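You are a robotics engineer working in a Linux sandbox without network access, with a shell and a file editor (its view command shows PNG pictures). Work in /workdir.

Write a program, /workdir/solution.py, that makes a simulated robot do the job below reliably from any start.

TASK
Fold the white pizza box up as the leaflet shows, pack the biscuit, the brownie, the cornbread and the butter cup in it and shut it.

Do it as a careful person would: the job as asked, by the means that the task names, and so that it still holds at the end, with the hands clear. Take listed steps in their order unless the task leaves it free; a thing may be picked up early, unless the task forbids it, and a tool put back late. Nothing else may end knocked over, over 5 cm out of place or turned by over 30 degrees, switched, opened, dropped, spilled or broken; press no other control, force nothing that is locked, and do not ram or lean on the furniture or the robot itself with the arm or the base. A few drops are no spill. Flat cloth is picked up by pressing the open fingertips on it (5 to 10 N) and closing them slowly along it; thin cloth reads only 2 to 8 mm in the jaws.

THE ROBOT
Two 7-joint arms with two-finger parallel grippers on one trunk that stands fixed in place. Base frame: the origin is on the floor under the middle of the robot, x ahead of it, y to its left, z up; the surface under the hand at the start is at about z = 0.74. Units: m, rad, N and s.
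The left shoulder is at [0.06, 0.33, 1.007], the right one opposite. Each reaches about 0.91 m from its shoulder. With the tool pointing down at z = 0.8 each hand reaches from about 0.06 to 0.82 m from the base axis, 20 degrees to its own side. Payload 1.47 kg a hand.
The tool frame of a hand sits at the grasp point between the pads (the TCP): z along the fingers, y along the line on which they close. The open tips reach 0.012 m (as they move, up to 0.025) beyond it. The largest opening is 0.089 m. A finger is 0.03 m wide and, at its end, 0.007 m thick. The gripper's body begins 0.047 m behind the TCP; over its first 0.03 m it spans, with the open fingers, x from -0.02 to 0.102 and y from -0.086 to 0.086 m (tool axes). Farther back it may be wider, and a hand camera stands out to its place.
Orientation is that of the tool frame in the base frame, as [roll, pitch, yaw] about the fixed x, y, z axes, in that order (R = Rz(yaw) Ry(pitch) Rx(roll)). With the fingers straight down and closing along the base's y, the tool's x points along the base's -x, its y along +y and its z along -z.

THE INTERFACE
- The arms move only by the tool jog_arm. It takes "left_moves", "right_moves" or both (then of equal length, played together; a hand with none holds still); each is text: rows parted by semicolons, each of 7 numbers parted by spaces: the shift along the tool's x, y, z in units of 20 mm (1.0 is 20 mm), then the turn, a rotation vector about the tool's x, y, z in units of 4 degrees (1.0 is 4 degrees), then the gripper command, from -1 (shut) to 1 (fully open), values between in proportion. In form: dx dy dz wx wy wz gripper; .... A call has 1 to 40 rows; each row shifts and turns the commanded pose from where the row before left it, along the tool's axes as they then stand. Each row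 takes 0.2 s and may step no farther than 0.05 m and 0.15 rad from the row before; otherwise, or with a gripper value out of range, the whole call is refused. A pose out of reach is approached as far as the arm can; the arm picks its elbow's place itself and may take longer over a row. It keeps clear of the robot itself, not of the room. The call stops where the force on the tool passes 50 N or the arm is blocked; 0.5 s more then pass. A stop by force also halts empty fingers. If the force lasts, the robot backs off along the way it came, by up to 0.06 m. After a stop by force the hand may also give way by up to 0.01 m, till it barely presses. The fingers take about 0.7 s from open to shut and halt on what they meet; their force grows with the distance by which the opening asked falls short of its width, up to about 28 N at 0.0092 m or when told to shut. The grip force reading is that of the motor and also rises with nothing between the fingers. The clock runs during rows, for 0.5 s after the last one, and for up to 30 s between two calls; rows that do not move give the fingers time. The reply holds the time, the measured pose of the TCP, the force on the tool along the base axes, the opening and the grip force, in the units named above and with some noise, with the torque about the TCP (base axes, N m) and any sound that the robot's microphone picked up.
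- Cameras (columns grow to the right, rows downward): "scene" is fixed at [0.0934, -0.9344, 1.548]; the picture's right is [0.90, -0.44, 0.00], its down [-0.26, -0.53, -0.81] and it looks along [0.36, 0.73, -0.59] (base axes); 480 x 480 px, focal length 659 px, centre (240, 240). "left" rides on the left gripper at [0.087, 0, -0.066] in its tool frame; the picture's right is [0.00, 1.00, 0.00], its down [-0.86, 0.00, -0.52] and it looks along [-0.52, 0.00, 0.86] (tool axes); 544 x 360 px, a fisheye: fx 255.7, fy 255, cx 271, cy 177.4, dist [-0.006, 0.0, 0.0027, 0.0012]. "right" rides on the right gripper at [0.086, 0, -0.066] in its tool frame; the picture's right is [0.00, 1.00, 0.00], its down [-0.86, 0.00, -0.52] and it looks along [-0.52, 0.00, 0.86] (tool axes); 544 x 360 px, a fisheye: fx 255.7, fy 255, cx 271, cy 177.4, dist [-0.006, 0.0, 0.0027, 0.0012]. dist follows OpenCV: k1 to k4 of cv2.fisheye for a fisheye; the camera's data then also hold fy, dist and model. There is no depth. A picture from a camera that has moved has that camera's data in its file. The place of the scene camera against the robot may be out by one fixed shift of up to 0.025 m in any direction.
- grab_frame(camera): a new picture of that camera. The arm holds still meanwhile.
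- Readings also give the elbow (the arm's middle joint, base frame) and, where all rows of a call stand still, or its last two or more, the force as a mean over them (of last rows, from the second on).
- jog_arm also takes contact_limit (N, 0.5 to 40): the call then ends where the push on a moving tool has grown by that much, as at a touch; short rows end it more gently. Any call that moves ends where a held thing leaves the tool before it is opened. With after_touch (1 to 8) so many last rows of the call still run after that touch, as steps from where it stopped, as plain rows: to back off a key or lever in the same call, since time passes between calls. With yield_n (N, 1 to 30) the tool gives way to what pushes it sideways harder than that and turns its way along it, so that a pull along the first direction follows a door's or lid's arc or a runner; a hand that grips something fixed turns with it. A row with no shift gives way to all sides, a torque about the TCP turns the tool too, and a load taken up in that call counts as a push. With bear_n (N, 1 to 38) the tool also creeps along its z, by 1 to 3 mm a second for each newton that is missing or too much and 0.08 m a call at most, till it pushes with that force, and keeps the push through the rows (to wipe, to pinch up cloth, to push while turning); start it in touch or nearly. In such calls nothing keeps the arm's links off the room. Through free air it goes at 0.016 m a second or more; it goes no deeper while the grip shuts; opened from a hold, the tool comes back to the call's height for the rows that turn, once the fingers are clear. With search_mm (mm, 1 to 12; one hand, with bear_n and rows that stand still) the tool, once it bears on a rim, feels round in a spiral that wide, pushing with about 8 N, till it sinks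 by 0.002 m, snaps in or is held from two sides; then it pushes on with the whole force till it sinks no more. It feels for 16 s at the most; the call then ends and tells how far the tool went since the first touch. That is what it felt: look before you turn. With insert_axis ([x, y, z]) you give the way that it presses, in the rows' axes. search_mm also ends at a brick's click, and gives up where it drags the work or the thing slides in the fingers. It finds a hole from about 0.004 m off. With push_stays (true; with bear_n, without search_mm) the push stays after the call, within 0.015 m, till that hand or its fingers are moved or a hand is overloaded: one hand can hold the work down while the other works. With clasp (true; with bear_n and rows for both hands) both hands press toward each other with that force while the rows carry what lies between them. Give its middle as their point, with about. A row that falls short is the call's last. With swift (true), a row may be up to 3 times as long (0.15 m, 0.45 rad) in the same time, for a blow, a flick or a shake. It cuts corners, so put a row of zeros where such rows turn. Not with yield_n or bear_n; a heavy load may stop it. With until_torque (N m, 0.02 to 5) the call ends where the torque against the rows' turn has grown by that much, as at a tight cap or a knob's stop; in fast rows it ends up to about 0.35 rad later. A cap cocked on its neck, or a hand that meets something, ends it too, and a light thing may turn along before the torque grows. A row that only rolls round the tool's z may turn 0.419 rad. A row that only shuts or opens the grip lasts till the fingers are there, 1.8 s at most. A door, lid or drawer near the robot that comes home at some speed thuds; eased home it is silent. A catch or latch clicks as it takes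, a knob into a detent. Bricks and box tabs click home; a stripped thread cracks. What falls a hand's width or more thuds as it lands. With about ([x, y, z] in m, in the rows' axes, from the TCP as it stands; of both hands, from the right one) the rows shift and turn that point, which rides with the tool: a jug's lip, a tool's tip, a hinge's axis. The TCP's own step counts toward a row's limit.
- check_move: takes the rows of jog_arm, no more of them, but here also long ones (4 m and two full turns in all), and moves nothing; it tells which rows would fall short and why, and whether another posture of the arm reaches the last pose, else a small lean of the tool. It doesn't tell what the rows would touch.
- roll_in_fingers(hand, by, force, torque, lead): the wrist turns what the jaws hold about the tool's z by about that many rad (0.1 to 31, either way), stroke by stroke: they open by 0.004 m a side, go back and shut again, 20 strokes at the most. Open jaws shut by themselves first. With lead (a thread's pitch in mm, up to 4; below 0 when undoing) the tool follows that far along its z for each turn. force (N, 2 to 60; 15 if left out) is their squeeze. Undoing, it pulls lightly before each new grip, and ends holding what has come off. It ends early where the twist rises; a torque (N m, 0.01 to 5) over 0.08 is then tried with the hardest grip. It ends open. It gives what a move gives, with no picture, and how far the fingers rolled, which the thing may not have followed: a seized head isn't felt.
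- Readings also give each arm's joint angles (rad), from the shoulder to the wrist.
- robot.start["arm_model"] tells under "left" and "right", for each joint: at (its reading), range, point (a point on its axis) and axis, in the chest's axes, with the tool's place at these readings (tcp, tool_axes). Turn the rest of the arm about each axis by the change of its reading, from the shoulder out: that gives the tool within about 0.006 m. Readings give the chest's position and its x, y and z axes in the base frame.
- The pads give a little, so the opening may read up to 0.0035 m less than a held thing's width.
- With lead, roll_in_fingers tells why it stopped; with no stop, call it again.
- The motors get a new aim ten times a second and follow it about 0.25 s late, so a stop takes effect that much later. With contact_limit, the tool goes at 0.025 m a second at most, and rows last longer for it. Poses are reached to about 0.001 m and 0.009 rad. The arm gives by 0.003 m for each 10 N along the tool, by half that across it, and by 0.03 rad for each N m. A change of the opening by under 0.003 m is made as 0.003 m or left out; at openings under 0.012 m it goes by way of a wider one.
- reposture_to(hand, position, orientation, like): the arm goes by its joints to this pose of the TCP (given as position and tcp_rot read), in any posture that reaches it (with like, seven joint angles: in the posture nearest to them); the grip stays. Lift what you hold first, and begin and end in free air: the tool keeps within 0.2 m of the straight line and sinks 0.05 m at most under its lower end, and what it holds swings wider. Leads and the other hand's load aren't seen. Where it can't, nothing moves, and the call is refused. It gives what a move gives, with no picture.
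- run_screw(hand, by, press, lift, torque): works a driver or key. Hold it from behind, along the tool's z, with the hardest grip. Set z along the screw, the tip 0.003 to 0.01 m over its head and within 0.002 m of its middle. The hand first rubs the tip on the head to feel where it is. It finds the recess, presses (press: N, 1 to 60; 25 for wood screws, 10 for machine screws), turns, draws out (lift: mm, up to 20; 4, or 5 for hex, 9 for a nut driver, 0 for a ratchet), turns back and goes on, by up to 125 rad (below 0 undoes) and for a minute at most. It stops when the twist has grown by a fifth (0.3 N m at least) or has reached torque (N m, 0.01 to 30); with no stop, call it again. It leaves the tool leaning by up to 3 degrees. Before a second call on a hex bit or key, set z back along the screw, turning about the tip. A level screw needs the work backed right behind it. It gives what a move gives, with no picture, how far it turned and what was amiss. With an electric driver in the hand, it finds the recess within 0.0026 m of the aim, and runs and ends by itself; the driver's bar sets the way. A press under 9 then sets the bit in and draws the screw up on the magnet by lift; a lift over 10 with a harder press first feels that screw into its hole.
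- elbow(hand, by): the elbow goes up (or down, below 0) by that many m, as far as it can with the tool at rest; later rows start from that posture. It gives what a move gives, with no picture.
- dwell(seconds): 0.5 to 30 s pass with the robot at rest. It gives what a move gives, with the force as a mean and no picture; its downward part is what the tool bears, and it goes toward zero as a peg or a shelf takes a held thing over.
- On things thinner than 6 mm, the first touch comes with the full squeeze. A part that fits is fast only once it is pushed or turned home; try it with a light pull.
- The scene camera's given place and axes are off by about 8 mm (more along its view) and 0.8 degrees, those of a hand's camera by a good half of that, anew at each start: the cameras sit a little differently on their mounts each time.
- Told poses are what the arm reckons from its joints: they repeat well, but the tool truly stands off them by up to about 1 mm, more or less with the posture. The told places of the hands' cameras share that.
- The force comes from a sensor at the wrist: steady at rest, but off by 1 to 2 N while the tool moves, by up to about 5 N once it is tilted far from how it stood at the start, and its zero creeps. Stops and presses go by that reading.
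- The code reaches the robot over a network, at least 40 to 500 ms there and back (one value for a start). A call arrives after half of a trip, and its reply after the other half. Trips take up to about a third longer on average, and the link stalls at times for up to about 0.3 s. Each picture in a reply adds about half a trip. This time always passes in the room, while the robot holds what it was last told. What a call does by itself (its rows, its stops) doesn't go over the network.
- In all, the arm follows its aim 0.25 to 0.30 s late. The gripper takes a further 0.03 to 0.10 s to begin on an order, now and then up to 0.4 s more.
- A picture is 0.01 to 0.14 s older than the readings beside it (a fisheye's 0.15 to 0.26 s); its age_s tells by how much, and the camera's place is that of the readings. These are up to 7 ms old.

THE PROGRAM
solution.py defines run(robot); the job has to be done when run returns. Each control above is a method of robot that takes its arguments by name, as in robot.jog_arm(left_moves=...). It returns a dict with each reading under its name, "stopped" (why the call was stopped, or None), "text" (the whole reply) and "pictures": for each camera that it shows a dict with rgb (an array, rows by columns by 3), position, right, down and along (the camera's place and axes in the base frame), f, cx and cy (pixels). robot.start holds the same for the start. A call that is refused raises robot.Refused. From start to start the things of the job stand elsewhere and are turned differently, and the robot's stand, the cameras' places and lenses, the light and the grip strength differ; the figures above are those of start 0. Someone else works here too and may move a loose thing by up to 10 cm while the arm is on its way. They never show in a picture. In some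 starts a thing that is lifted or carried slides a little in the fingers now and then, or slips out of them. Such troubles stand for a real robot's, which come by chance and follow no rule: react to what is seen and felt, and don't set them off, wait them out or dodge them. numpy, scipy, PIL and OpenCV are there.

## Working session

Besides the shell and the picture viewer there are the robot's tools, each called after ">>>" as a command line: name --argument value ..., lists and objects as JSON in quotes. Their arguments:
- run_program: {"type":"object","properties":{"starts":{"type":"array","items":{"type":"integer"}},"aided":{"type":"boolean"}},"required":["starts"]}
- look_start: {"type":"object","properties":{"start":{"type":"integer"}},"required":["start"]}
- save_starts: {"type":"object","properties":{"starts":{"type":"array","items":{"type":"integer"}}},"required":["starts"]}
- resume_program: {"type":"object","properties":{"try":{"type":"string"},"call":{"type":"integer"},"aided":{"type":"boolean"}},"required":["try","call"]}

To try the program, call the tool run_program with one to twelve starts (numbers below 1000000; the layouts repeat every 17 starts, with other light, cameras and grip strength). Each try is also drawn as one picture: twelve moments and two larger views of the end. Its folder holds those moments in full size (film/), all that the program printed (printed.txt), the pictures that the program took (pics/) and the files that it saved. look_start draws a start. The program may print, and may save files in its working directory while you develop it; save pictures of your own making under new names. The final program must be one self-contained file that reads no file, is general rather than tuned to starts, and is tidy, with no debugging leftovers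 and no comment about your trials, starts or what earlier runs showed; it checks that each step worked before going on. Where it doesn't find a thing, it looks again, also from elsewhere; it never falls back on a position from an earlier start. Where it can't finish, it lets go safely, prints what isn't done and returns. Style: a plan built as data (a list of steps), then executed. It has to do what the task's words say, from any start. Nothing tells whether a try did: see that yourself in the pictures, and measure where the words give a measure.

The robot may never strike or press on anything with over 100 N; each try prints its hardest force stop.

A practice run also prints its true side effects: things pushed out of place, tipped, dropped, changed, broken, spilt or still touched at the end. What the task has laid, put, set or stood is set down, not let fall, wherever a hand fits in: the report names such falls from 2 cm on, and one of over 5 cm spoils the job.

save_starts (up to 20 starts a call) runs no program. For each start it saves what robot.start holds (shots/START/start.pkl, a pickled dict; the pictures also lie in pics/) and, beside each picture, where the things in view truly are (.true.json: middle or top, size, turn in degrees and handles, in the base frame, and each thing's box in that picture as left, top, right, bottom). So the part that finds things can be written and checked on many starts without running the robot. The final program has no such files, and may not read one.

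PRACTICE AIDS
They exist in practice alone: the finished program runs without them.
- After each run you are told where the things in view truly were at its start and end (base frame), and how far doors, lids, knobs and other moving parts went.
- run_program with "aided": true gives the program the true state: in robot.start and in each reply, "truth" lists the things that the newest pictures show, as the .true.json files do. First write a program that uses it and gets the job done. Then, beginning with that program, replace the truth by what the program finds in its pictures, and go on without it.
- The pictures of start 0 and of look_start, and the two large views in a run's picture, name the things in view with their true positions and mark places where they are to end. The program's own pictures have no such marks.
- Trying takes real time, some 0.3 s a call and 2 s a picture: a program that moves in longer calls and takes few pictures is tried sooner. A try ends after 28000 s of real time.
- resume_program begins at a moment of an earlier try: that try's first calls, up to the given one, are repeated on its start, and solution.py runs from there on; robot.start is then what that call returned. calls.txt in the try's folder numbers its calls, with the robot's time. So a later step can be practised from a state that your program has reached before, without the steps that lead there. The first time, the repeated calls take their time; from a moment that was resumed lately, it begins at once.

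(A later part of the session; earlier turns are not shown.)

View /workdir/tmp/a.png

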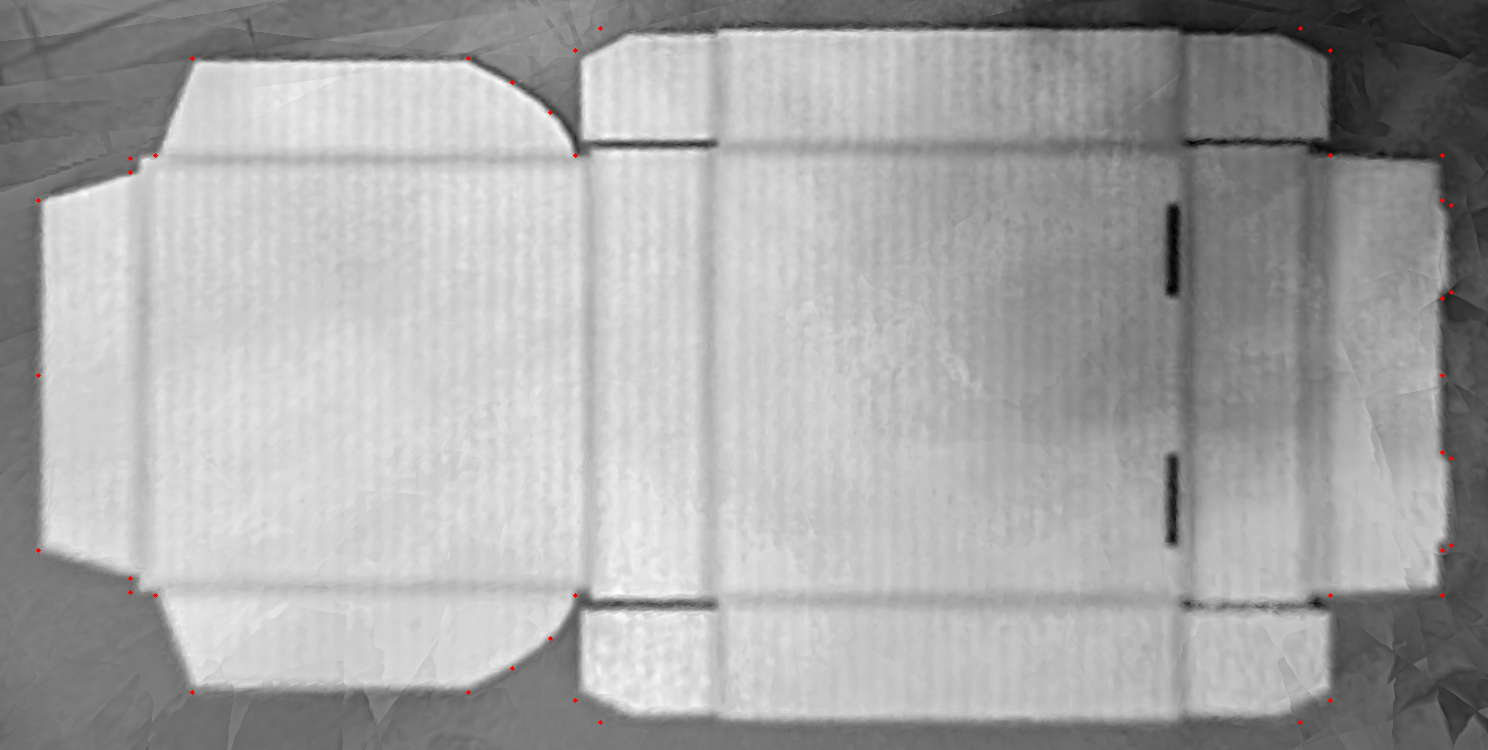

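```bash
cd /workdir && ls -la . src dev tmp | head -120 && cat src/a_head.py
```

```text
.:
total 68
drwxr-xr-x  9 agent agent  4096 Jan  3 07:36 .
drwxr-xr-x 22 root  root   4096 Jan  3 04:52 ..
drwxr-xr-x  2 agent agent  4096 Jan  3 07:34 dev
-rw-r--r--  1 agent agent   115 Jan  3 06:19 lg.sh
-rw-r--r--  1 agent agent    63 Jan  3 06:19 mk.sh
drwxr-xr-x  2 agent agent  4096 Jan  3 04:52 pics
drwxr-xr-x 49 agent agent  4096 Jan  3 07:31 runs
drwxr-xr-x 19 agent agent  4096 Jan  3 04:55 shots
-rw-r--r--  1 agent agent 22711 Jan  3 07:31 solution.py
drwxr-xr-x  2 agent agent  4096 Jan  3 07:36 src
drwxr-xr-x  3 agent agent  4096 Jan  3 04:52 start0
drwxr-xr-x  2 agent agent  4096 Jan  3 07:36 tmp

dev:
total 168
drwxr-xr-x 2 agent agent  4096 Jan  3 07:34 .
drwxr-xr-x 9 agent agent  4096 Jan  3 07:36 ..
-rw-r--r-- 1 agent agent   836 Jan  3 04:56 e1.py
-rw-r--r-- 1 agent agent   932 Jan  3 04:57 e2.py
-rw-r--r-- 1 agent agent  1657 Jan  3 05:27 e3.py
-rw-r--r-- 1 agent agent  1229 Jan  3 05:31 e4.py
-rw-r--r-- 1 agent agent  1256 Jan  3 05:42 e5.py
-rw-r--r-- 1 agent agent    60 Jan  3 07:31 e6.py
-rw-r--r-- 1 agent agent   462 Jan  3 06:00 e7.py
-rw-r--r-- 1 agent agent  1167 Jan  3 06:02 e8.py
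-rw-r--r-- 1 agent agent  5201 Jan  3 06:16 fake.py
-rw-r--r-- 1 agent agent   976 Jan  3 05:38 lay2.py
-rw-r--r-- 1 agent agent 62012 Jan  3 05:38 layouts.pkl
-rw-r--r-- 1 agent agent   405 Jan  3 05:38 layouts.py
-rw-r--r-- 1 agent agent  1486 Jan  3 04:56 lib0.py
-rw-r--r-- 1 agent agent 11173 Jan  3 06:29 lib1.py
-rw-r--r-- 1 agent agent   978 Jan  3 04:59 show.py
-rw-r--r-- 1 agent agent 11478 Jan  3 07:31 st.py
-rw-r--r-- 1 agent agent 11478 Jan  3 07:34 st_v1.py
-rw-r--r-- 1 agent agent  1602 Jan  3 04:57 vis.py

src:
total 12
drwxr-xr-x 2 agent agent 4096 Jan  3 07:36 .
drwxr-xr-x 9 agent agent 4096 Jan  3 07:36 ..
-rw-r--r-- 1 agent agent 2161 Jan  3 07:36 a_head.py

tmp:
total 7076
drwxr-xr-x 2 agent agent    4096 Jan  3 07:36 .
drwxr-xr-x 9 agent agent    4096 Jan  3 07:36 ..
-rw-r--r-- 1 agent agent  891468 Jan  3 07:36 a.png
-rw-r--r-- 1 agent agent  610988 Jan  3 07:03 b.png
-rw-r--r-- 1 agent agent 5683809 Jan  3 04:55 c.png
-rw-r--r-- 1 agent agent    1802 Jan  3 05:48 fit.py
-rw-r--r-- 1 agent agent    3451 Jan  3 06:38 log.txt
-rw-r--r-- 1 agent agent     567 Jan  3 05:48 m.py
-rw-r--r-- 1 agent agent   16986 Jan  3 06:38 s.py
-rw-r--r-- 1 agent agent     631 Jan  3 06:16 t1.py
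-rw-r--r-- 1 agent agent     804 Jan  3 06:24 t2.py
-rw-r--r-- 1 agent agent    3656 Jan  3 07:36 v1.py
"""Fold the pizza box up, pack the four foods in it and shut it.

Lengths are in mm, angles in degrees and forces in N. Most places are given in the box's own frame:
the origin lies on the table under the middle of the box's floor, x runs from the near side wall to
the far one, y from the back wall to the front wall and z up.
"""
import re
from typing import Callable, NamedTuple, Optional

import cv2
import numpy as np
from scipy.ndimage import map_coordinates
from scipy.optimize import least_squares
from scipy.spatial.transform import Rotation

X, Y, Z = np.eye(3)
NEAR, FAR = -1, 1
BACK, FRONT = -1, 1
TABLE = 740.0


class Failed(Exception):
    """A step did not have the effect that it should have."""


# ---------------------------------------------------------------------------------------- geometry

def cos(angle):
    return np.cos(np.radians(angle))


def sin(angle):
    return np.sin(np.radians(angle))


def heading(vector):
    return np.degrees(np.arctan2(vector[1], vector[0]))


def wrap(angle, period=360):
    return (angle + period / 2) % period - period / 2


def unit(vector):
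    return vector / np.linalg.norm(vector, axis=-1, keepdims=True)


def point(x, y, z):
    return np.array([x, y, z], float)


def rot(axis, angle):
    return Rotation.from_rotvec(axis * np.radians(angle)).as_matrix()


def placed(points, place):
    """Points of a thing in the base frame, for one place (x, y, yaw) on the table or for many."""
    x, y, yaw = np.moveaxis(np.asarray(place, float), -1, 0)[..., None]
    u, v, z = np.moveaxis(points, -1, 0)
    parts = x + u * cos(yaw) - v * sin(yaw), y + u * sin(yaw) + v * cos(yaw), TABLE + z
    return np.stack(np.broadcast_arrays(*parts), -1)


def local(points, place):
    """Points of the base frame in the frame of a thing at this place."""
    return (points - point(place[0], place[1], TABLE)) @ rot(Z, place[2])


def grid(middle, reach, step):
    """Places round a middle one, so far out and so finely spaced in x, y and yaw."""
    axes = [m + s * np.arange(-(r // s), r // s + 1) for m, r, s in zip(middle, reach, step)]
    return np.stack(np.meshgrid(*axes), -1).reshape(-1, 3)
```

```bash
cd /workdir && cat dev/lib1.py
```

```text
import numpy as np, cv2, pickle, time, re, traceback
from scipy.spatial.transform import Rotation as Rot
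np.set_printoptions(precision=1, suppress=True, linewidth=200)
rad=np.radians
def unit(v):
    v=np.asarray(v,float); return v/np.linalg.norm(v)
def rot(axis,deg): return Rot.from_rotvec(unit(axis)*rad(deg)).as_matrix()
X,Y,Z=np.eye(3)
def down(az,lean=0,toward=0):
    "tool down, camera side at azimuth az; body leans by lean toward azimuth toward"
    R=rot(Z,az)@np.diag([1.,-1,-1])
    return rot(rot(Z,toward)@Y,lean)@R
def tiplen(w):
    y=35.465-(88.9-w)/2
    return 12+np.sqrt(55.0**2-y*y)-42.04
LOG=open('log.txt','w')
_print=print
def print(*a): _print(*a,file=LOG,flush=True)
class Chain:
    def __init__(s,m,chest):
        s.at=np.array(m['at']); s.pt=(np.array(m['point'])+chest)*1000; s.ax=np.array([unit(a) for a in m['axis']]); s.rng=np.array(m['range'])
        s.p=(np.array(m['tcp'])+chest)*1000; s.R=Rot.from_matrix(np.array(m['tool_axes']).T).as_matrix()
    def fk(s,q):
        R=np.eye(3); t=np.zeros(3); P=[];A=[]
        for Rj,p,a in zip(Rot.from_rotvec(s.ax*(q-s.at)[:,None]).as_matrix(),s.pt,s.ax):
            P.append(R@p+t); A.append(R@a); t=t+R@(p-Rj@p); R=R@Rj
        return R@s.p+t,R@s.R,np.array(P),np.array(A)
    def ik(s,p,R,q):
        q=np.array(q,float)
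        for i in range(80):
            p1,R1,P,A=s.fk(q); e=np.r_[(p-p1)/300,Rot.from_matrix(R@R1.T).as_rotvec()]
            if np.abs(e).max()<1e-4: break
            J=np.vstack([np.cross(A,p1-P).T/300,A.T]); J[:,2]=0
            dq=J.T@np.linalg.solve(J@J.T+1e-3*np.eye(6),e); q+=dq*min(1,0.3/np.abs(dq).max())
        return q,np.abs(e).max()
ARM={'left': {'at': [0.91211, -0.65415, -0.51138, 2.20034, -0.30124, 1.53362, -2.63545], 'range': [[-3.05433, 3.05433], [-2.02458, 2.05949], [-3.05433, 3.05433], [-0.05236, 3.15905], [-3.05433, 3.05433], [-1.65806, 3.10669], [-3.05433, 3.05433]], 'point': [[0.06, 0.33, 0.0], [0.06, 0.33, 0.0], [-0.0491, 0.471, 0.2325], [-0.0066, 0.458, 0.2604], [0.3066, 0.3112, 0.3212], [0.3066, 0.3112, 0.3212], [0.373, 0.2744, 0.2241]], 'axis': [[0.0, 0.0, -1.0], [0.7908, 0.6121, 0.0], [0.3725, -0.4812, -0.7935], [0.4519, 0.8409, -0.2978], [-0.8745, 0.4835, 0.0382], [0.4838, 0.8752, -0.0013], [0.0015, 0.0007, 1.0]], 'slides': [False, False, False, False, False, False, False], 'tcp': [0.3727, 0.2743, 0.0743], 'tool_axes': [[-1.0, -0.0011, 0.0015], [-0.0011, 1.0, -0.0007], [-0.0015, -0.0007, -1.0]]}, 'right': {'at': [0.61942, -0.12043, -0.10594, 1.94796, -0.01292, 1.31406, -2.6241], 'range': [[-3.05433, 3.05433], [-2.02458, 2.05949], [-3.05433, 3.05433], [-0.05236, 3.15905], [-3.05433, 3.05433], [-1.65806, 3.10669], [-3.05433, 3.05433]], 'point': [[0.06, -0.33, 0.0], [0.06, -0.33, 0.0], [0.0314, -0.3504, 0.2909], [0.0768, -0.3249, 0.2971], [0.3823, -0.1521, 0.2849], [0.3823, -0.1521, 0.2849], [0.4482, -0.1145, 0.1878]], 'axis': [[0.0, 0.0, 1.0], [-0.5806, 0.8142, 0.0], [-0.0977, -0.0697, 0.9928], [-0.4919, 0.8706, 0.0127], [0.8404, 0.4785, -0.2546], [-0.4948, 0.869, 0.0001], [-0.0006, -0.0002, -1.0]], 'slides': [False, False, False, False, False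, False, False], 'tcp': [0.4481, -0.1145, 0.038], 'tool_axes': [[-1.0, -0.0001, 0.0006], [-0.0001, 1.0, -0.0002], [-0.0006, -0.0002, -1.0]]}}
CH={h:Chain(ARM[h],np.array([0,0,1.007])) for h in ARM}
KJ=np.array([900,800,700,750,350,350,300.])
SH={'right side':'rs','left side':'ls','right front ear':'rfe','left front ear':'lfe','right back ear':'rbe','left back ear':'lbe','front wall':'fw','wall top':'wt','inner wall':'iw','back wall':'bw','lid':'lid','right lid wing':'rw','left lid wing':'lw','lid flap':'fl'}
class Bot:
    """poses: fingertip point (mm) and R in the box frame; opening in mm"""
    def __init__(s,robot):
        s.r=robot; s.last=dict(robot.start); s.w={h:round(s.last[h+'_gripper_width']*1000) for h in('left','right')} if 'left_position' in s.last else None
        if s.w is None:
            s.last.update(robot.dwell(seconds=0.5)); s.w={h:round(s.last[h+'_gripper_width']*1000) for h in('left','right')}
        s.cmd={h:s.tcp(h) for h in s.w}; s.pics=[]; s.aim={h:s.cmd[h][1] for h in s.w}; s.seen={}; s.T={}; s.note(s.last)
    def note(s,o):
        s.last.update(o); s.T={t['name'].replace('white pizza box ',''):t for t in o.get('truth',[])} or s.T
    def setbox(s,o=None,yaw=None):
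        if o is None:
            t=s.T['white pizza box']; o=np.array(t['centre'][:2])*1000; yaw=t['yaw']-180
        s.o=np.array([o[0],o[1],740.]); s.B=rot(Z,yaw); s.yaw=(yaw+180)%360-180
    def tcp(s,h): return np.array(s.last[h+'_position'])*1000,Rot.from_euler('xyz',s.last[h+'_tcp_rot']).as_matrix()
    def tip(s,h,cmd=False):
        p,R=s.cmd[h] if cmd else s.tcp(h); return s.B.T@(p+R[:,2]*tiplen(s.w[h])-s.o)
    def R(s,h): return s.B.T@s.cmd[h][1]
    def F(s,h): return s.B.T@np.array(s.last[h+'_wrist_force'])
    def sync(s,h): s.cmd[h]=s.tcp(h); s.aim[h]=s.cmd[h][1]
    def rows(s,h,way,step=30,turn=7.5,n=None):
        p0,R0=s.cmd[h]; out=[]; w=s.w[h]
        for wp in way:
            if not isinstance(wp,tuple): wp=(wp,)
            t,R,w1,f=(wp+(None,None,None))[:4]
            R=s.aim[h] if R is None else s.B@R
            s.aim[h]=R
            w=w if w1 is None else w1
            p=s.o+s.B@np.asarray(t,float)-R[:,2]*tiplen(w)
            if f is not None:
                tp,_,P,A=CH[h].fk(np.array(s.last[h+'_joint angles'])); tp=tp+R[:,2]*tiplen(w)
                Jv=np.cross(A,(tp-P)/1000); dq=Jv@(s.B@np.array(f,float))/KJ
                R1=Rot.from_rotvec(A.T@dq).as_matrix()@R
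                p=p+Jv.T@dq*1000+(R-R1)[:,2]*tiplen(w); R=R1
            rv=Rot.from_matrix(R0.T@R).as_rotvec()
            k=n or int(max(1,np.ceil(np.linalg.norm(p-p0)/step),np.ceil(np.degrees(np.linalg.norm(rv))/turn)))
            out+=[(p0+(p-p0)*i/k,R0@Rot.from_rotvec(rv*i/k).as_matrix(),w) for i in range(1,k+1)]
            p0,R0=p,R
        return out
    def text(s,h,rows):
        out=[]
        for p,R,w in rows:
            p0,R0=s.cmd[h]; out.append([*(R0.T@(p-p0)/20),*(np.degrees(Rot.from_matrix(R0.T@R).as_rotvec())/4),min(1,w/44.4-1)]); s.cmd[h]=(p,R); s.w[h]=w
        return ';'.join(' '.join('%.5f'%v for v in x) for x in out)
    def send(s,rows,**kw):
        n=max(len(r) for r in rows.values()); i=0
        for h,r in rows.items(): r+= [r[-1]]*(n-len(r))
        while i<n:
            o=s.r.jog_arm(**{h+'_moves':s.text(h,r[i:i+40]) for h,r in rows.items()},**kw)
            s.note(o)
            extra=[l for l in o['text'].split('\n') if not l.startswith(('left_','right_','chest','time','left joints','right joints','stops so far'))]
            extra=[l[:150] for l in extra if 'by as much as was asked' not in l]
            if extra: print('   !!',extra)
            if o['stopped'] and 'left the tool' in o['text']:
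                for h in rows: s.cmd[h]=s.tcp(h)
                i+=int(re.search(r'in row (\d+)',o['text'])[1])-1; continue
            if o['stopped'] or 'out of reach' in o['text']:
                for h in rows: s.sync(h)
                if 'contact_limit' not in kw: s.say(); raise RuntimeError('stopped')
                break
            i+=40
        return o
    def go(s,h,*way,step=30,turn=7.5,**kw): return s.send({h:s.rows(h,way,step,turn)},**kw)
    def still(s,h,n=2,**kw): return s.send({h:[(*s.cmd[h],s.w[h])]*n},**kw)
    def dwell(s,t=0.5): s.note(s.r.dwell(seconds=t))
    def az(s,h):
        "unwrapped camera azimuth in box frame"
        R=s.cmd[h][1]; z=R[:,2]; ax=np.cross(z,-Z)
        if np.linalg.norm(ax)>1e-6: R=rot(ax,np.degrees(np.arccos(-z[2])))@R
        a=np.degrees(np.arctan2(R[1,0],R[0,0])); q=np.degrees(s.last[h+'_joint angles'][6]); p=s.cmd[h][0]
        sg=1 if h=='left' else -1
        est=np.degrees(np.arctan2(p[1]-sg*330,p[0]-60))+sg*q
        return est+(a-est+180)%360-180-s.yaw
    def fly(s,h,t,az,lean=0,toward=0,w=None,z=120):
        "up, over with turn (az unwrapped), no descent"
        t0=s.tip(h,True); a0=s.az(h); way=[]
        if t0[2]<z: t0=np.array([t0[0],t0[1],z]); way.append((t0,))
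        t1=np.array([t[0],t[1],max(z,t[2])]); k=int(abs(az-a0)//60)+1
        for i in range(1,k+1): way.append((t0+(t1-t0)*i/k,down(a0+(az-a0)*i/k,lean*i/k,toward),w))
        if t[2]<z-10: way.append((np.array([t[0],t[1],max(t[2],min(z,62))]),))
        s.go(h,*way)
        if t[2]<z:
            o=s.go(h,np.array(t,float),step=5,contact_limit=4)
            if o['stopped']: raise RuntimeError('touched on the way down')
    def posture(s,h,t,az,lean=0,toward=0,w=None):
        if w is not None and w!=s.w[h]: s.w[h]=w; s.still(h,1)
        R=s.B@down(az,lean,toward); p=s.o+s.B@np.array(t,float)-R[:,2]*tiplen(s.w[h]); sg=1 if h=='left' else -1
        a=np.arctan2(p[1]-sg*330,p[0]-60)
        q,e=CH[h].ik(p,R,[-sg*a,0.1,0,1.8,0,1.2,sg*(rad(az+s.yaw)-a)])
        o=s.r.reposture_to(hand=h,position=list(p/1000),orientation=list(Rot.from_matrix(R).as_euler('xyz')),like=list(q)); s.note(o); s.cmd[h]=(p,R)
        print('posture',h,np.degrees(q),'%.4f'%e,np.degrees(s.last[h+'_joint angles']),o['stopped'])
    def give(s,h,f):
        tp,R,P,A=CH[h].fk(np.array(s.last[h+'_joint angles'])); Jv=np.cross(A,(tp+R[:,2]*tiplen(s.w[h])-P)/1000)
        return s.B.T@Jv.T@(Jv@(s.B@np.array(f,float))/KJ)*1000
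    def hold(s,h,f=30):
        t=s.tip(h,True); s.go(h,[t[0],t[1],-4],step=3,contact_limit=3); ax=s.give(h,-Z)*[.65,.65,1]
        s.ax=s.axis(h,ax); s.still(h,10,bear_n=f,push_stays=True,insert_axis=s.ax); s.say('hold %s'%(ax/ax[2]*10),[h])
    def axis(s,h,ax): return list(s.cmd[h][1].T@s.B@unit(ax))
    def track(s):
        s.snap('scene'); t=s.T['white pizza box']; o=np.array(t['centre'][:2])*1000; yaw=t['yaw']-180
        if 'lid' in s.T and abs(s.T['back wall']['now'] if 'back wall' in s.T else 0)<60 and abs(s.T['lid']['now'])<20:
            d=o-np.array(s.T['lid']['centre'][:2])*1000; yaw=np.degrees(np.arctan2(-d[0],d[1]))
        s.setbox(o,yaw)
    def letgo(s,h,dz=15):
        s.sync(h); g=s.give(h,Z*max(0,s.F(h)[2]))*[.65,.65,1]; s.go(h,s.tip(h)+g,s.tip(h)+g+[0,0,dz],step=4); s.sync(h); s.say('letgo',[h])
    def q(s,h): return np.degrees(s.last[h+'_joint angles'])
    def say(s,tag='',hs=('left','right')):
        b=s.T.get('white pizza box'); bs=''
        if b: bs='box %s %.0f t%s'%(s.B.T@(np.array(b['centre'])*1000-s.o),(b['yaw']-s.yaw)%360-180,b['tilt'])
        print(tag,'t=%.0f'%s.last['time'],*['%s%s F%s'%(h[0].upper(),s.tip(h),s.F(h)) for h in hs],bs,' '.join('%s=%.1f'%(v,s.T[k]['now']) for k,v in SH.items() if k in s.T and abs(s.T[k]['now']-s.seen.get(k,0))>0.8))
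        s.seen.update({k:s.T[k]['now'] for k in SH if k in s.T and abs(s.T[k]['now']-s.seen.get(k,0))>0.8})
    def snap(s,*cams):
        for c in cams:
            o=s.r.grab_frame(camera=c); s.note(o); s.pics.append(dict(o['pictures'][c],truth=o.get('truth'),name=c))
        if type(s.r).__name__!='Fake': pickle.dump(s.pics,open('pics.pkl','wb'))
def run(robot):
    b=Bot(robot)
    try: main(b)
    except Exception as e:
        if type(robot).__name__=='Fake': raise
        print('EXC',repr(e),[(f.name,f.lineno) for f in traceback.extract_tb(e.__traceback__)]); b.snap('scene','left','right')
```

```bash
cd /workdir && cat dev/st.py; cat dev/e6.py
```

```text
L,R='left','right'
cs=lambda a:np.cos(rad(a)); sn=lambda a:np.sin(rad(a))
def polar(b,h,t):
    p=(b.o+b.B@np.array(t,float))[:2]-[60,330 if h==L else -330]
    return np.hypot(*p),np.degrees(np.arctan2(p[1],p[0]))-b.yaw
def ease(b,h,t,lim=700):
    r,a=polar(b,h,t); return max(0,r-lim)/4.3,a+180
def corner(Rr,d):
    "fingertip corner that leads along d"
    return Rr@(np.array([15.3,6.3,0])*np.clip((d@Rr)*8,-1,1))
def walk(b,h,H,d,r,az,P=9,lean=0,w=40,top=45,fz=lambda a:np.interp(a,[0,8,15,45],[-1.5,1.5,2.5,1.5]),dbg=False):
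    "H hinge point under the hand's middle, d push direction, r hinge to edge"
    d=np.array(d,float); e=np.cross(Z,d); H=np.array([H[0],H[1],0.]); R0=down(az); s=w/2+3
    A,B=15*d+s*e,15*d-s*e
    edge=lambda a:H-d*r*cs(a)+Z*r*sn(a)
    def wp(k,p,yaw,roll=0,ln=0,push=0,up=0):
        Q=rot(e,-ln)@rot(Z,yaw)@rot(d,roll); return (p+e*(k@e)-Q@k,Q@R0,w,push*d+up*Z)
    b.fly(h,wp(A,edge(0)-7*d+5*Z,-5)[0],az-5,w=w,z=70)
    o=b.go(h,wp(A,edge(0)-7*d-4*Z,-5),step=2.5,contact_limit=2.5)
    z=Z*(max(b.tip(h)[2],-0.7) if o['stopped'] else 0.5)
    up=6.; a1=np.degrees(up/r); ro=np.degrees(up/2/s)
    ph=[[wp(A,edge(0)+z-7*d+.5*Z,-5),wp(A,edge(0)+z,-5),wp(A,edge(0)+z,-5,0,0,P,fz(0))],
        [wp(A,edge(a1*k)+z,-5,ro*k*.9,0,P,fz(a1*k)) for k in (.33,.66,1)],
        [wp(A,edge(a1)+z,0,ro*.9,0,P,fz(a1)),wp(B,edge(a1)+z-Z*up*.9,5,ro*.9,0,P,fz(a1))]]
    def at(a):
        k=np.clip((a-a1)/a1,0,1); ln=min(lean,1.2*(a-a1)*r/47)
        return wp(B+Z*up*.9,edge(a)+z,np.interp(a/a1,[2,3],[5,0]),ro*.9*(1-k),ln,P*np.interp(a,[a1,15,25,45],[1,1.25,1.25,.8]),fz(a))
    S=np.linspace(a1,top,13)[1:]
    ph+=[[at(a) for a in S[i:i+2]] for i in range(0,12,2)]
    if not dbg: ph=[sum(ph,[])]
    for p in ph: b.go(h,*p,step=3.5,turn=2.5); b.say('walk',[h])
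def side_at(sg,V,a,az,lean=0,f=0):
    "sg -1 near, +1 far"
    d=-sg*X; e=-d*cs(a)+Z*sn(a); n=-d*sn(a)-Z*cs(a)
    Q=rot(np.cross(Z,d),-lean)
    c=np.array([91*sg,V,1.4])+1.4*n+(e*47.5-5*Q@Z if a<90-lean else e*np.interp(a,[90,120],[42,40]))
    return (c-Q@corner(down(az),d),Q@down(az),np.interp(a,[45,90],[40,0]) if f else 0,-n*f)
def side(b,sg,V,az=0,dbg=False):
    d=-sg*X; lean=np.clip((700-polar(b,R,[154*sg,V,0])[0])/5,0,15)
    walk(b,R,[91*sg,V],d,48,az,lean=lean,dbg=dbg)
    if abs(b.F(R)[0])<2: raise RuntimeError('slipped')
    b.go(R,*[side_at(sg,V,a,az,np.clip(120-a,0,lean),3) for a in np.linspace(55,140,10)]); b.dwell(6); b.say('peak',[R])
    b.go(R,*[side_at(sg,V,a,az) for a in (120,100,80,65)]); b.say('back')
def lhold(b,t,f=28,z=100):
    b.fly(L,t,10,30,90,z=z); b.hold(L,f)
def ear(b,h,su,sv,az,top=162):
    H=np.array([91*su,93*sv,10.]); R0=down(az)
    def at(a,out=0,z=0):
        e=sv*Y*cs(a)-su*X*sn(a); n=su*X*cs(a)+sv*Y*sn(a); m=abs(n@R0)
        t=H+38*e+n*(1.4+out+max(15*m[0]+6.3*m[1],8*m[0]+12.5*m[1]))+z*Z
        return t,down(az,*ease(b,h,t))
    t=at(0,22)[0]; b.fly(h,t,az,*ease(b,h,t),z=75)
    b.go(h,*[at(a) for a in np.linspace(0,top,12)],step=14); b.say('ear',[h])
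    b.dwell(2); b.go(h,*[at(a) for a in np.linspace(top-20,40,5)],at(40,0,65)); b.say('ear',[h])
def front(b,U=-50,dbg=False):
    walk(b,L,[U,96.5],-Y,100,-90,P=6,lean=15,w=20,top=70,fz=lambda a:np.interp(a,[0,5,15,45],[-1.5,0.5,1.5,1]),dbg=dbg)
    front2(b,U)
def front2(b,U=-50):
    b.go(L,*[([U,96.5+97*cs(a)+14,97*sn(a)-14],down(-90,10,90),20) for a in (75,85,93)]); b.dwell(5); b.say('up'); b.go(L,b.tip(L,True)+75*Y); b.say('off')
def roll(b,U=0):
    def at(v,z,lean,w=0,f=0):
        Q=rot(X,-lean); return (np.array([U,v,z])+Q@Y*w/2,Q@down(0),w,-f*Z)
    b.fly(L,at(185,52,15)[0],0,15,90,w=0,z=100)
    b.go(L,*[at(*p) for p in [(165,55,15),(145,66,15),(120,78,15),(97,84,15),(82,78,20,0,3),(70,68,22,0,4),(64,58,22,0,5)]],step=10); b.say('level',[L])
    b.go(L,at(64,50,15,0,5),step=4); b.dwell(3); b.say('level2',[L])
    b.go(L,at(66,62,20),at(73,72,20),step=6); b.say('back',[L])
    b.go(L,*[at(73,72,20,w) for w in (14,24,34,44)],step=30); b.say('opened',[L])
    b.go(L,at(67,66,25,44,2),at(62,56,25,44,3),step=3); b.say('a0',[L])
    b.go(L,at(59,44,22,44,5),step=3); b.say('a',[L])
    b.go(L,at(56,34,18,44,5),step=3); b.say('b',[L])
    if b.F(L)[2]>18: raise RuntimeError('jam')
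    b.go(L,at(54,24,8,44,3),at(53,16,0,44,3),at(53,7,0,44),step=5); b.say('down',[L]); b.snap('left')
    b.go(L,([U,85,6],None,26),step=30); b.say('half',[L])
    b.go(L,([U,93,4.5],None,0),step=30); b.still(L,3); b.say('shut %.1f'%(b.last['left_gripper_width']*1000),[L])
    b.snap('left')
def sidehold(b,V=-10):
    b.letgo(R); b.track(); b.fly(R,[-98,V,18],90,20,-90,w=45,z=75)
    b.go(R,([-91,V,14],None,24),([-91,V,14],None,0),step=4); b.still(R,3); b.say('pinch %.1f %.1f'%(b.last['right_gripper_width']*1000,b.last['right_grasp_force']),[R]); b.snap('right')
def part0(b,dbg=False):
    b.track(); b.posture(R,[-120,-160,160],0,w=0); b.posture(L,[20,150,140],10,30,90,w=0)
    lhold(b,[45,20,12]); b.track()
    side(b,-1,-30,dbg=dbg)
    b.fly(R,[-100,-170,90],0,z=90)
    b.letgo(L); b.track(); lhold(b,[-30,20,12],z=25); b.track()
    b.fly(R,[130,-130,90],0,z=90); side(b,1,-20,dbg=dbg); b.track()
def part1(b):
    ear(b,R,1,-1,-60); b.fly(R,[-100,-150,80],-60,z=75); ear(b,R,-1,-1,-60)
    b.fly(R,[0,-50,14],-30,30,-120,z=80); b.hold(R,25); b.letgo(L); b.track()
    b.fly(L,[0,130,80],60,z=80); ear(b,L,1,1,60); ear(b,L,-1,1,60); b.snap('scene','right')
def part2(b):
    b.letgo(R); b.fly(R,[0,-25,12],-10,25,-100,z=25); b.hold(R,28); b.track()
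    front(b,dbg=True); b.track(); roll(b)
def seat(b,U=10):
    b.go(L,([U,91,66],down(0),0)); b.go(L,[U,91,45],step=4,contact_limit=4); b.say('touch',[L])
    t=b.tip(L); b.go(L,(t,None,None,-20*Z),step=2); b.say('seat',[L]); b.go(L,[U,92,70]); b.say('seated',[L])
def fronthold(b,U=0):
    b.fly(L,[U,93,18],0,w=34,z=70); b.go(L,([U,93,16],None,0)); b.still(L,2); b.say('fh %.1f'%(b.last['left_gripper_width']*1000),[L])
def tilt(b,a,U=0):
    Q=rot(X,-a); c=np.array([U,98,0.]); b.go(L,(c+Q@[0,-5,16],Q@down(0)),turn=2.5)
def lidframe(be,la):
    "origin on the lid hinge; columns: u, inner normal, along the lid"
    return np.array([0,-96.5-48*cs(be),1.4+48*sn(be)]),rot(X,90-be-la)
def lidnow(b):
    for c in ('scene','right','left'):
        b.snap(c); W=[b.T[k] for k in ('right lid wing','left lid wing') if k in b.T]
        if W: break
    t=W[0]; p=b.B.T@(np.array(t['pivot'])*1000-b.o); e=unit(b.B.T@np.array(t['axis'])); e*=np.sign(e@(p-[0,-96.5,0]))
    H=p-91.75*e; pl=np.degrees(np.arctan2(e[2],-e[1]))%360; be=np.degrees(np.arctan2(H[2]-1.4,-96.5-H[1])); print('   lid u %.1f plane %.1f be %.1f'%(p[0]-87*np.sign(p[0]),pl,be))
    return be,pl-be
def wing_at(sg,be,la,th=0,a=150,w=0,lean=None):
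    H,Q=lidframe(be,la); T=Q@rot(Z,sg*th)
    return (H+Q@[87*sg,0,a]+T@[24*sg,0,0],T@down(0,(0 if sg>0 else 20) if lean is None else lean,180),w)
def over(b,h,p,z=290): b.go(h,(b.tip(h,True)*[1,1,0]+[0,0,z],),(p[0]*[1,1,0]+[0,0,z],p[1],p[2]),p)
def pinch(b,h,tag=''):
    t=b.tip(h,True); b.go(h,(t,None,14)); b.go(h,(t,None,0)); b.still(h,2); b.say(tag+' pinch %.1f'%(b.last[h+'_gripper_width']*1000),[h])
def lidup(b):
    tilt(b,12); T=rot(X,50)
    def hook(a,r,w):
        return (np.array([-111,-96.5-r*cs(a),r*sn(a)])+T@[0,w/2,0],T@down(0,20,180),w)
    over(b,R,hook(9,232,80),150); b.go(R,hook(11,192,80),step=10); b.say('under'); tilt(b,0); b.say('untilt')
    b.go(R,hook(22,195,70),hook(33,196,45),hook(41,197,24),hook(42,197,14),step=12); b.go(R,hook(40,197,14)); pinch(b,R); lidnow(b)
    for be in (50,70,92): b.go(R,*[wing_at(-1,x,8,a=150) for x in (be-10,be)]); b.say('lead'); lidnow(b)
    b.dwell(6); b.go(R,*[wing_at(-1,x,2) for x in (85,75,66,58)])
    b.go(R,*[wing_at(-1,58,0,t) for t in np.linspace(0,100,9)]); b.dwell(5); b.say('twisted'); b.go(R,wing_at(-1,58,0,80),wing_at(-1,58,0,58)); b.go(R,wing_at(-1,58,0,58,w=30)); b.go(R,wing_at(-1,58,0,58,215,30)); b.say('off'); return lidnow(b)
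def wing(b,sg,be,la,top=100):
    at=lambda *a:wing_at(sg,be,la,*a)
    over(b,R,at(0,205,50)); b.go(R,at(0,150,50),step=8,contact_limit=4); pinch(b,R)
    b.go(R,*[at(t) for t in np.linspace(0,top,9)]); b.say('twist')
    b.dwell(5); b.go(R,at(80),at(60)); b.go(R,at(60,150,30)); b.go(R,at(60,215,30)); b.say('wing off')
def flap(b,be,la,top=100,U=-20):
    def at(th,d=12,w=0,back=0):
        H,Q=lidframe(be-back/2,la-back/2); T=Q@rot(X,-th); return (H+Q@[U,0,183.5]+T@[0,0,d],T@down(0,10,180),w)
    p=at(0,60,50); b.go(R,(b.tip(R,True)*[1,1,0]+[0,0,290],),(p[0]*[1,1,0]+[0,0,290],p[1],50),p)
    b.go(R,at(0,12,50),step=8,contact_limit=4); b.go(R,at(0,12,14)); b.go(R,at(0)); b.still(R,2); b.say('flap pinch %.1f'%(b.last['right_gripper_width']*1000))
    bk=0
    for k in (.25,.5,.75,1): b.go(R,*[at(top*j,back=bk*min(1,2*j)) for j in (k-.125,k)]); b.say('pitch %.2f'%k)
    b.dwell(5); lidnow(b); b.go(R,at(80,back=bk),at(58,back=bk),at(58,back=bk/2)); b.go(R,at(58,12,30,bk/2)); b.go(R,at(58,80,30,bk/2)); b.say('flap off'); lidnow(b)

def lidat(pl): return lidframe(min(pl,89),pl-min(pl,89))
def rcorner(pl,a,ln,u=115,psi=0,gap=0,w=85):
    H,Q=lidat(pl); T=Q@rot(Z,psi)@rot(X,pl-90+ln)@down(90)
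    return (H+Q@[u-w*cs(psi),-1.3-gap,a]+T@[-15,w/2,0],T,w)
def lwing(pl,u,d=26,a=135):
    H,Q=lidat(pl); T=rot(X,-30)@down(0,20,180)
    return (H+Q@[-u,d,a]-15*T[:,0],T,0)
def close1(b):
    be,la=lidnow(b); over(b,R,rcorner(be+la,215,45,gap=28)); b.go(R,rcorner(be+la,160,45,gap=28)); b.say('under'); b.snap('scene')
    for p in [(50,160,45),(65,155,45),(80,145,40),(95,135,35),(108,135,25),(120,135,20,112,14),(128,135,15,110,28)]: b.go(R,rcorner(*p)); b.say('push',[R])
    b.dwell(3); b.go(L,(b.tip(L,True),None,30)); b.say('L open'); t=b.tip(L,True); b.go(L,t-b.R(L)[:,2]*20,t-b.R(L)[:,2]*50,(t+[-70,10,70],None,0)); lidnow(b)
    b.go(L,lwing(128,125),lwing(128,108,19)); b.snap('scene','left')
def both(b,l,r,n): b.send({L:b.rows(L,l,n=n),R:b.rows(R,r,n=n)})
def close2(b):
    for k in (.25,.5,.75,1): both(b,[lwing(128,108-28*k,19+4*k)],[rcorner(128,135,15,110-34*k,28)],3); b.say('in %.2f w%.1f'%(k,b.last['right_gripper_width']*1000))
    b.snap('scene','left','right')
    for pl in (133,138,143,150):
        both(b,[lwing(pl,80,23)],[rcorner(pl,135,12,76,28)],4); b.say('pl %d'%pl); lidnow(b)
        if b.F(R)[2]>9: raise RuntimeError('jam')
    pl=160; both(b,[lwing(pl,100)],[rcorner(pl,135,12,100,15)],6); b.dwell(3); b.say('out'); lidnow(b); b.go(R,rcorner(pl,135,12,100,15,gap=15),step=4); b.dwell(3); b.say('lift'); lidnow(b)
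    b.snap('left','right')
def lflap(pl,a,gap=0,psi=28,w=50,ln=15):
    H,Q=lidframe(90,pl-90); T=Q@rot(X,90-psi)@down(0,ln,180)
    return (H+Q@[0,-1.3-gap,a-w*cs(psi)]+T@[15,-w/2,0],T,w)
def close3(b):
    T=down(90,25,-90); rb=lambda v,z=32:(np.array([0,v,z])-15*T[:,0],T,70)
    b.go(R,b.tip(R,True)+[15,-20,45],rb(-125,120),rb(-125),rb(-98)); b.say('back')
    b.go(L,b.tip(L,True)+[-15,0,70],lflap(158,220,45),lflap(158,220,3)); b.snap('scene','left')
    for a in (205,195,185,175): b.go(L,lflap(160,a),step=4); b.say('tuck %d'%a)
    b.snap('scene','left')
    for pl in (164,167,169,171): b.go(L,lflap(pl,175),step=4); b.say('down %d'%pl)
    b.snap('scene','left')
    b.go(L,lflap(171,190,3),lflap(171,190,25)); b.say('off'); b.go(L,([0,65,95],down(0,15,180),0))
    for z in (70,62,58,55,53): b.go(L,[0,65,z],step=4); b.say('press')
    b.dwell(5); b.go(L,[0,65,70],[-60,120,200]); b.go(R,rb(-125),rb(-150,200)); b.snap('scene','left','right'); b.say('free'); b.dwell(30); b.snap('scene'); b.say('later')
def main(b):
    b.w[L]=0; b.setbox((529,32),-2); close3(b)
```

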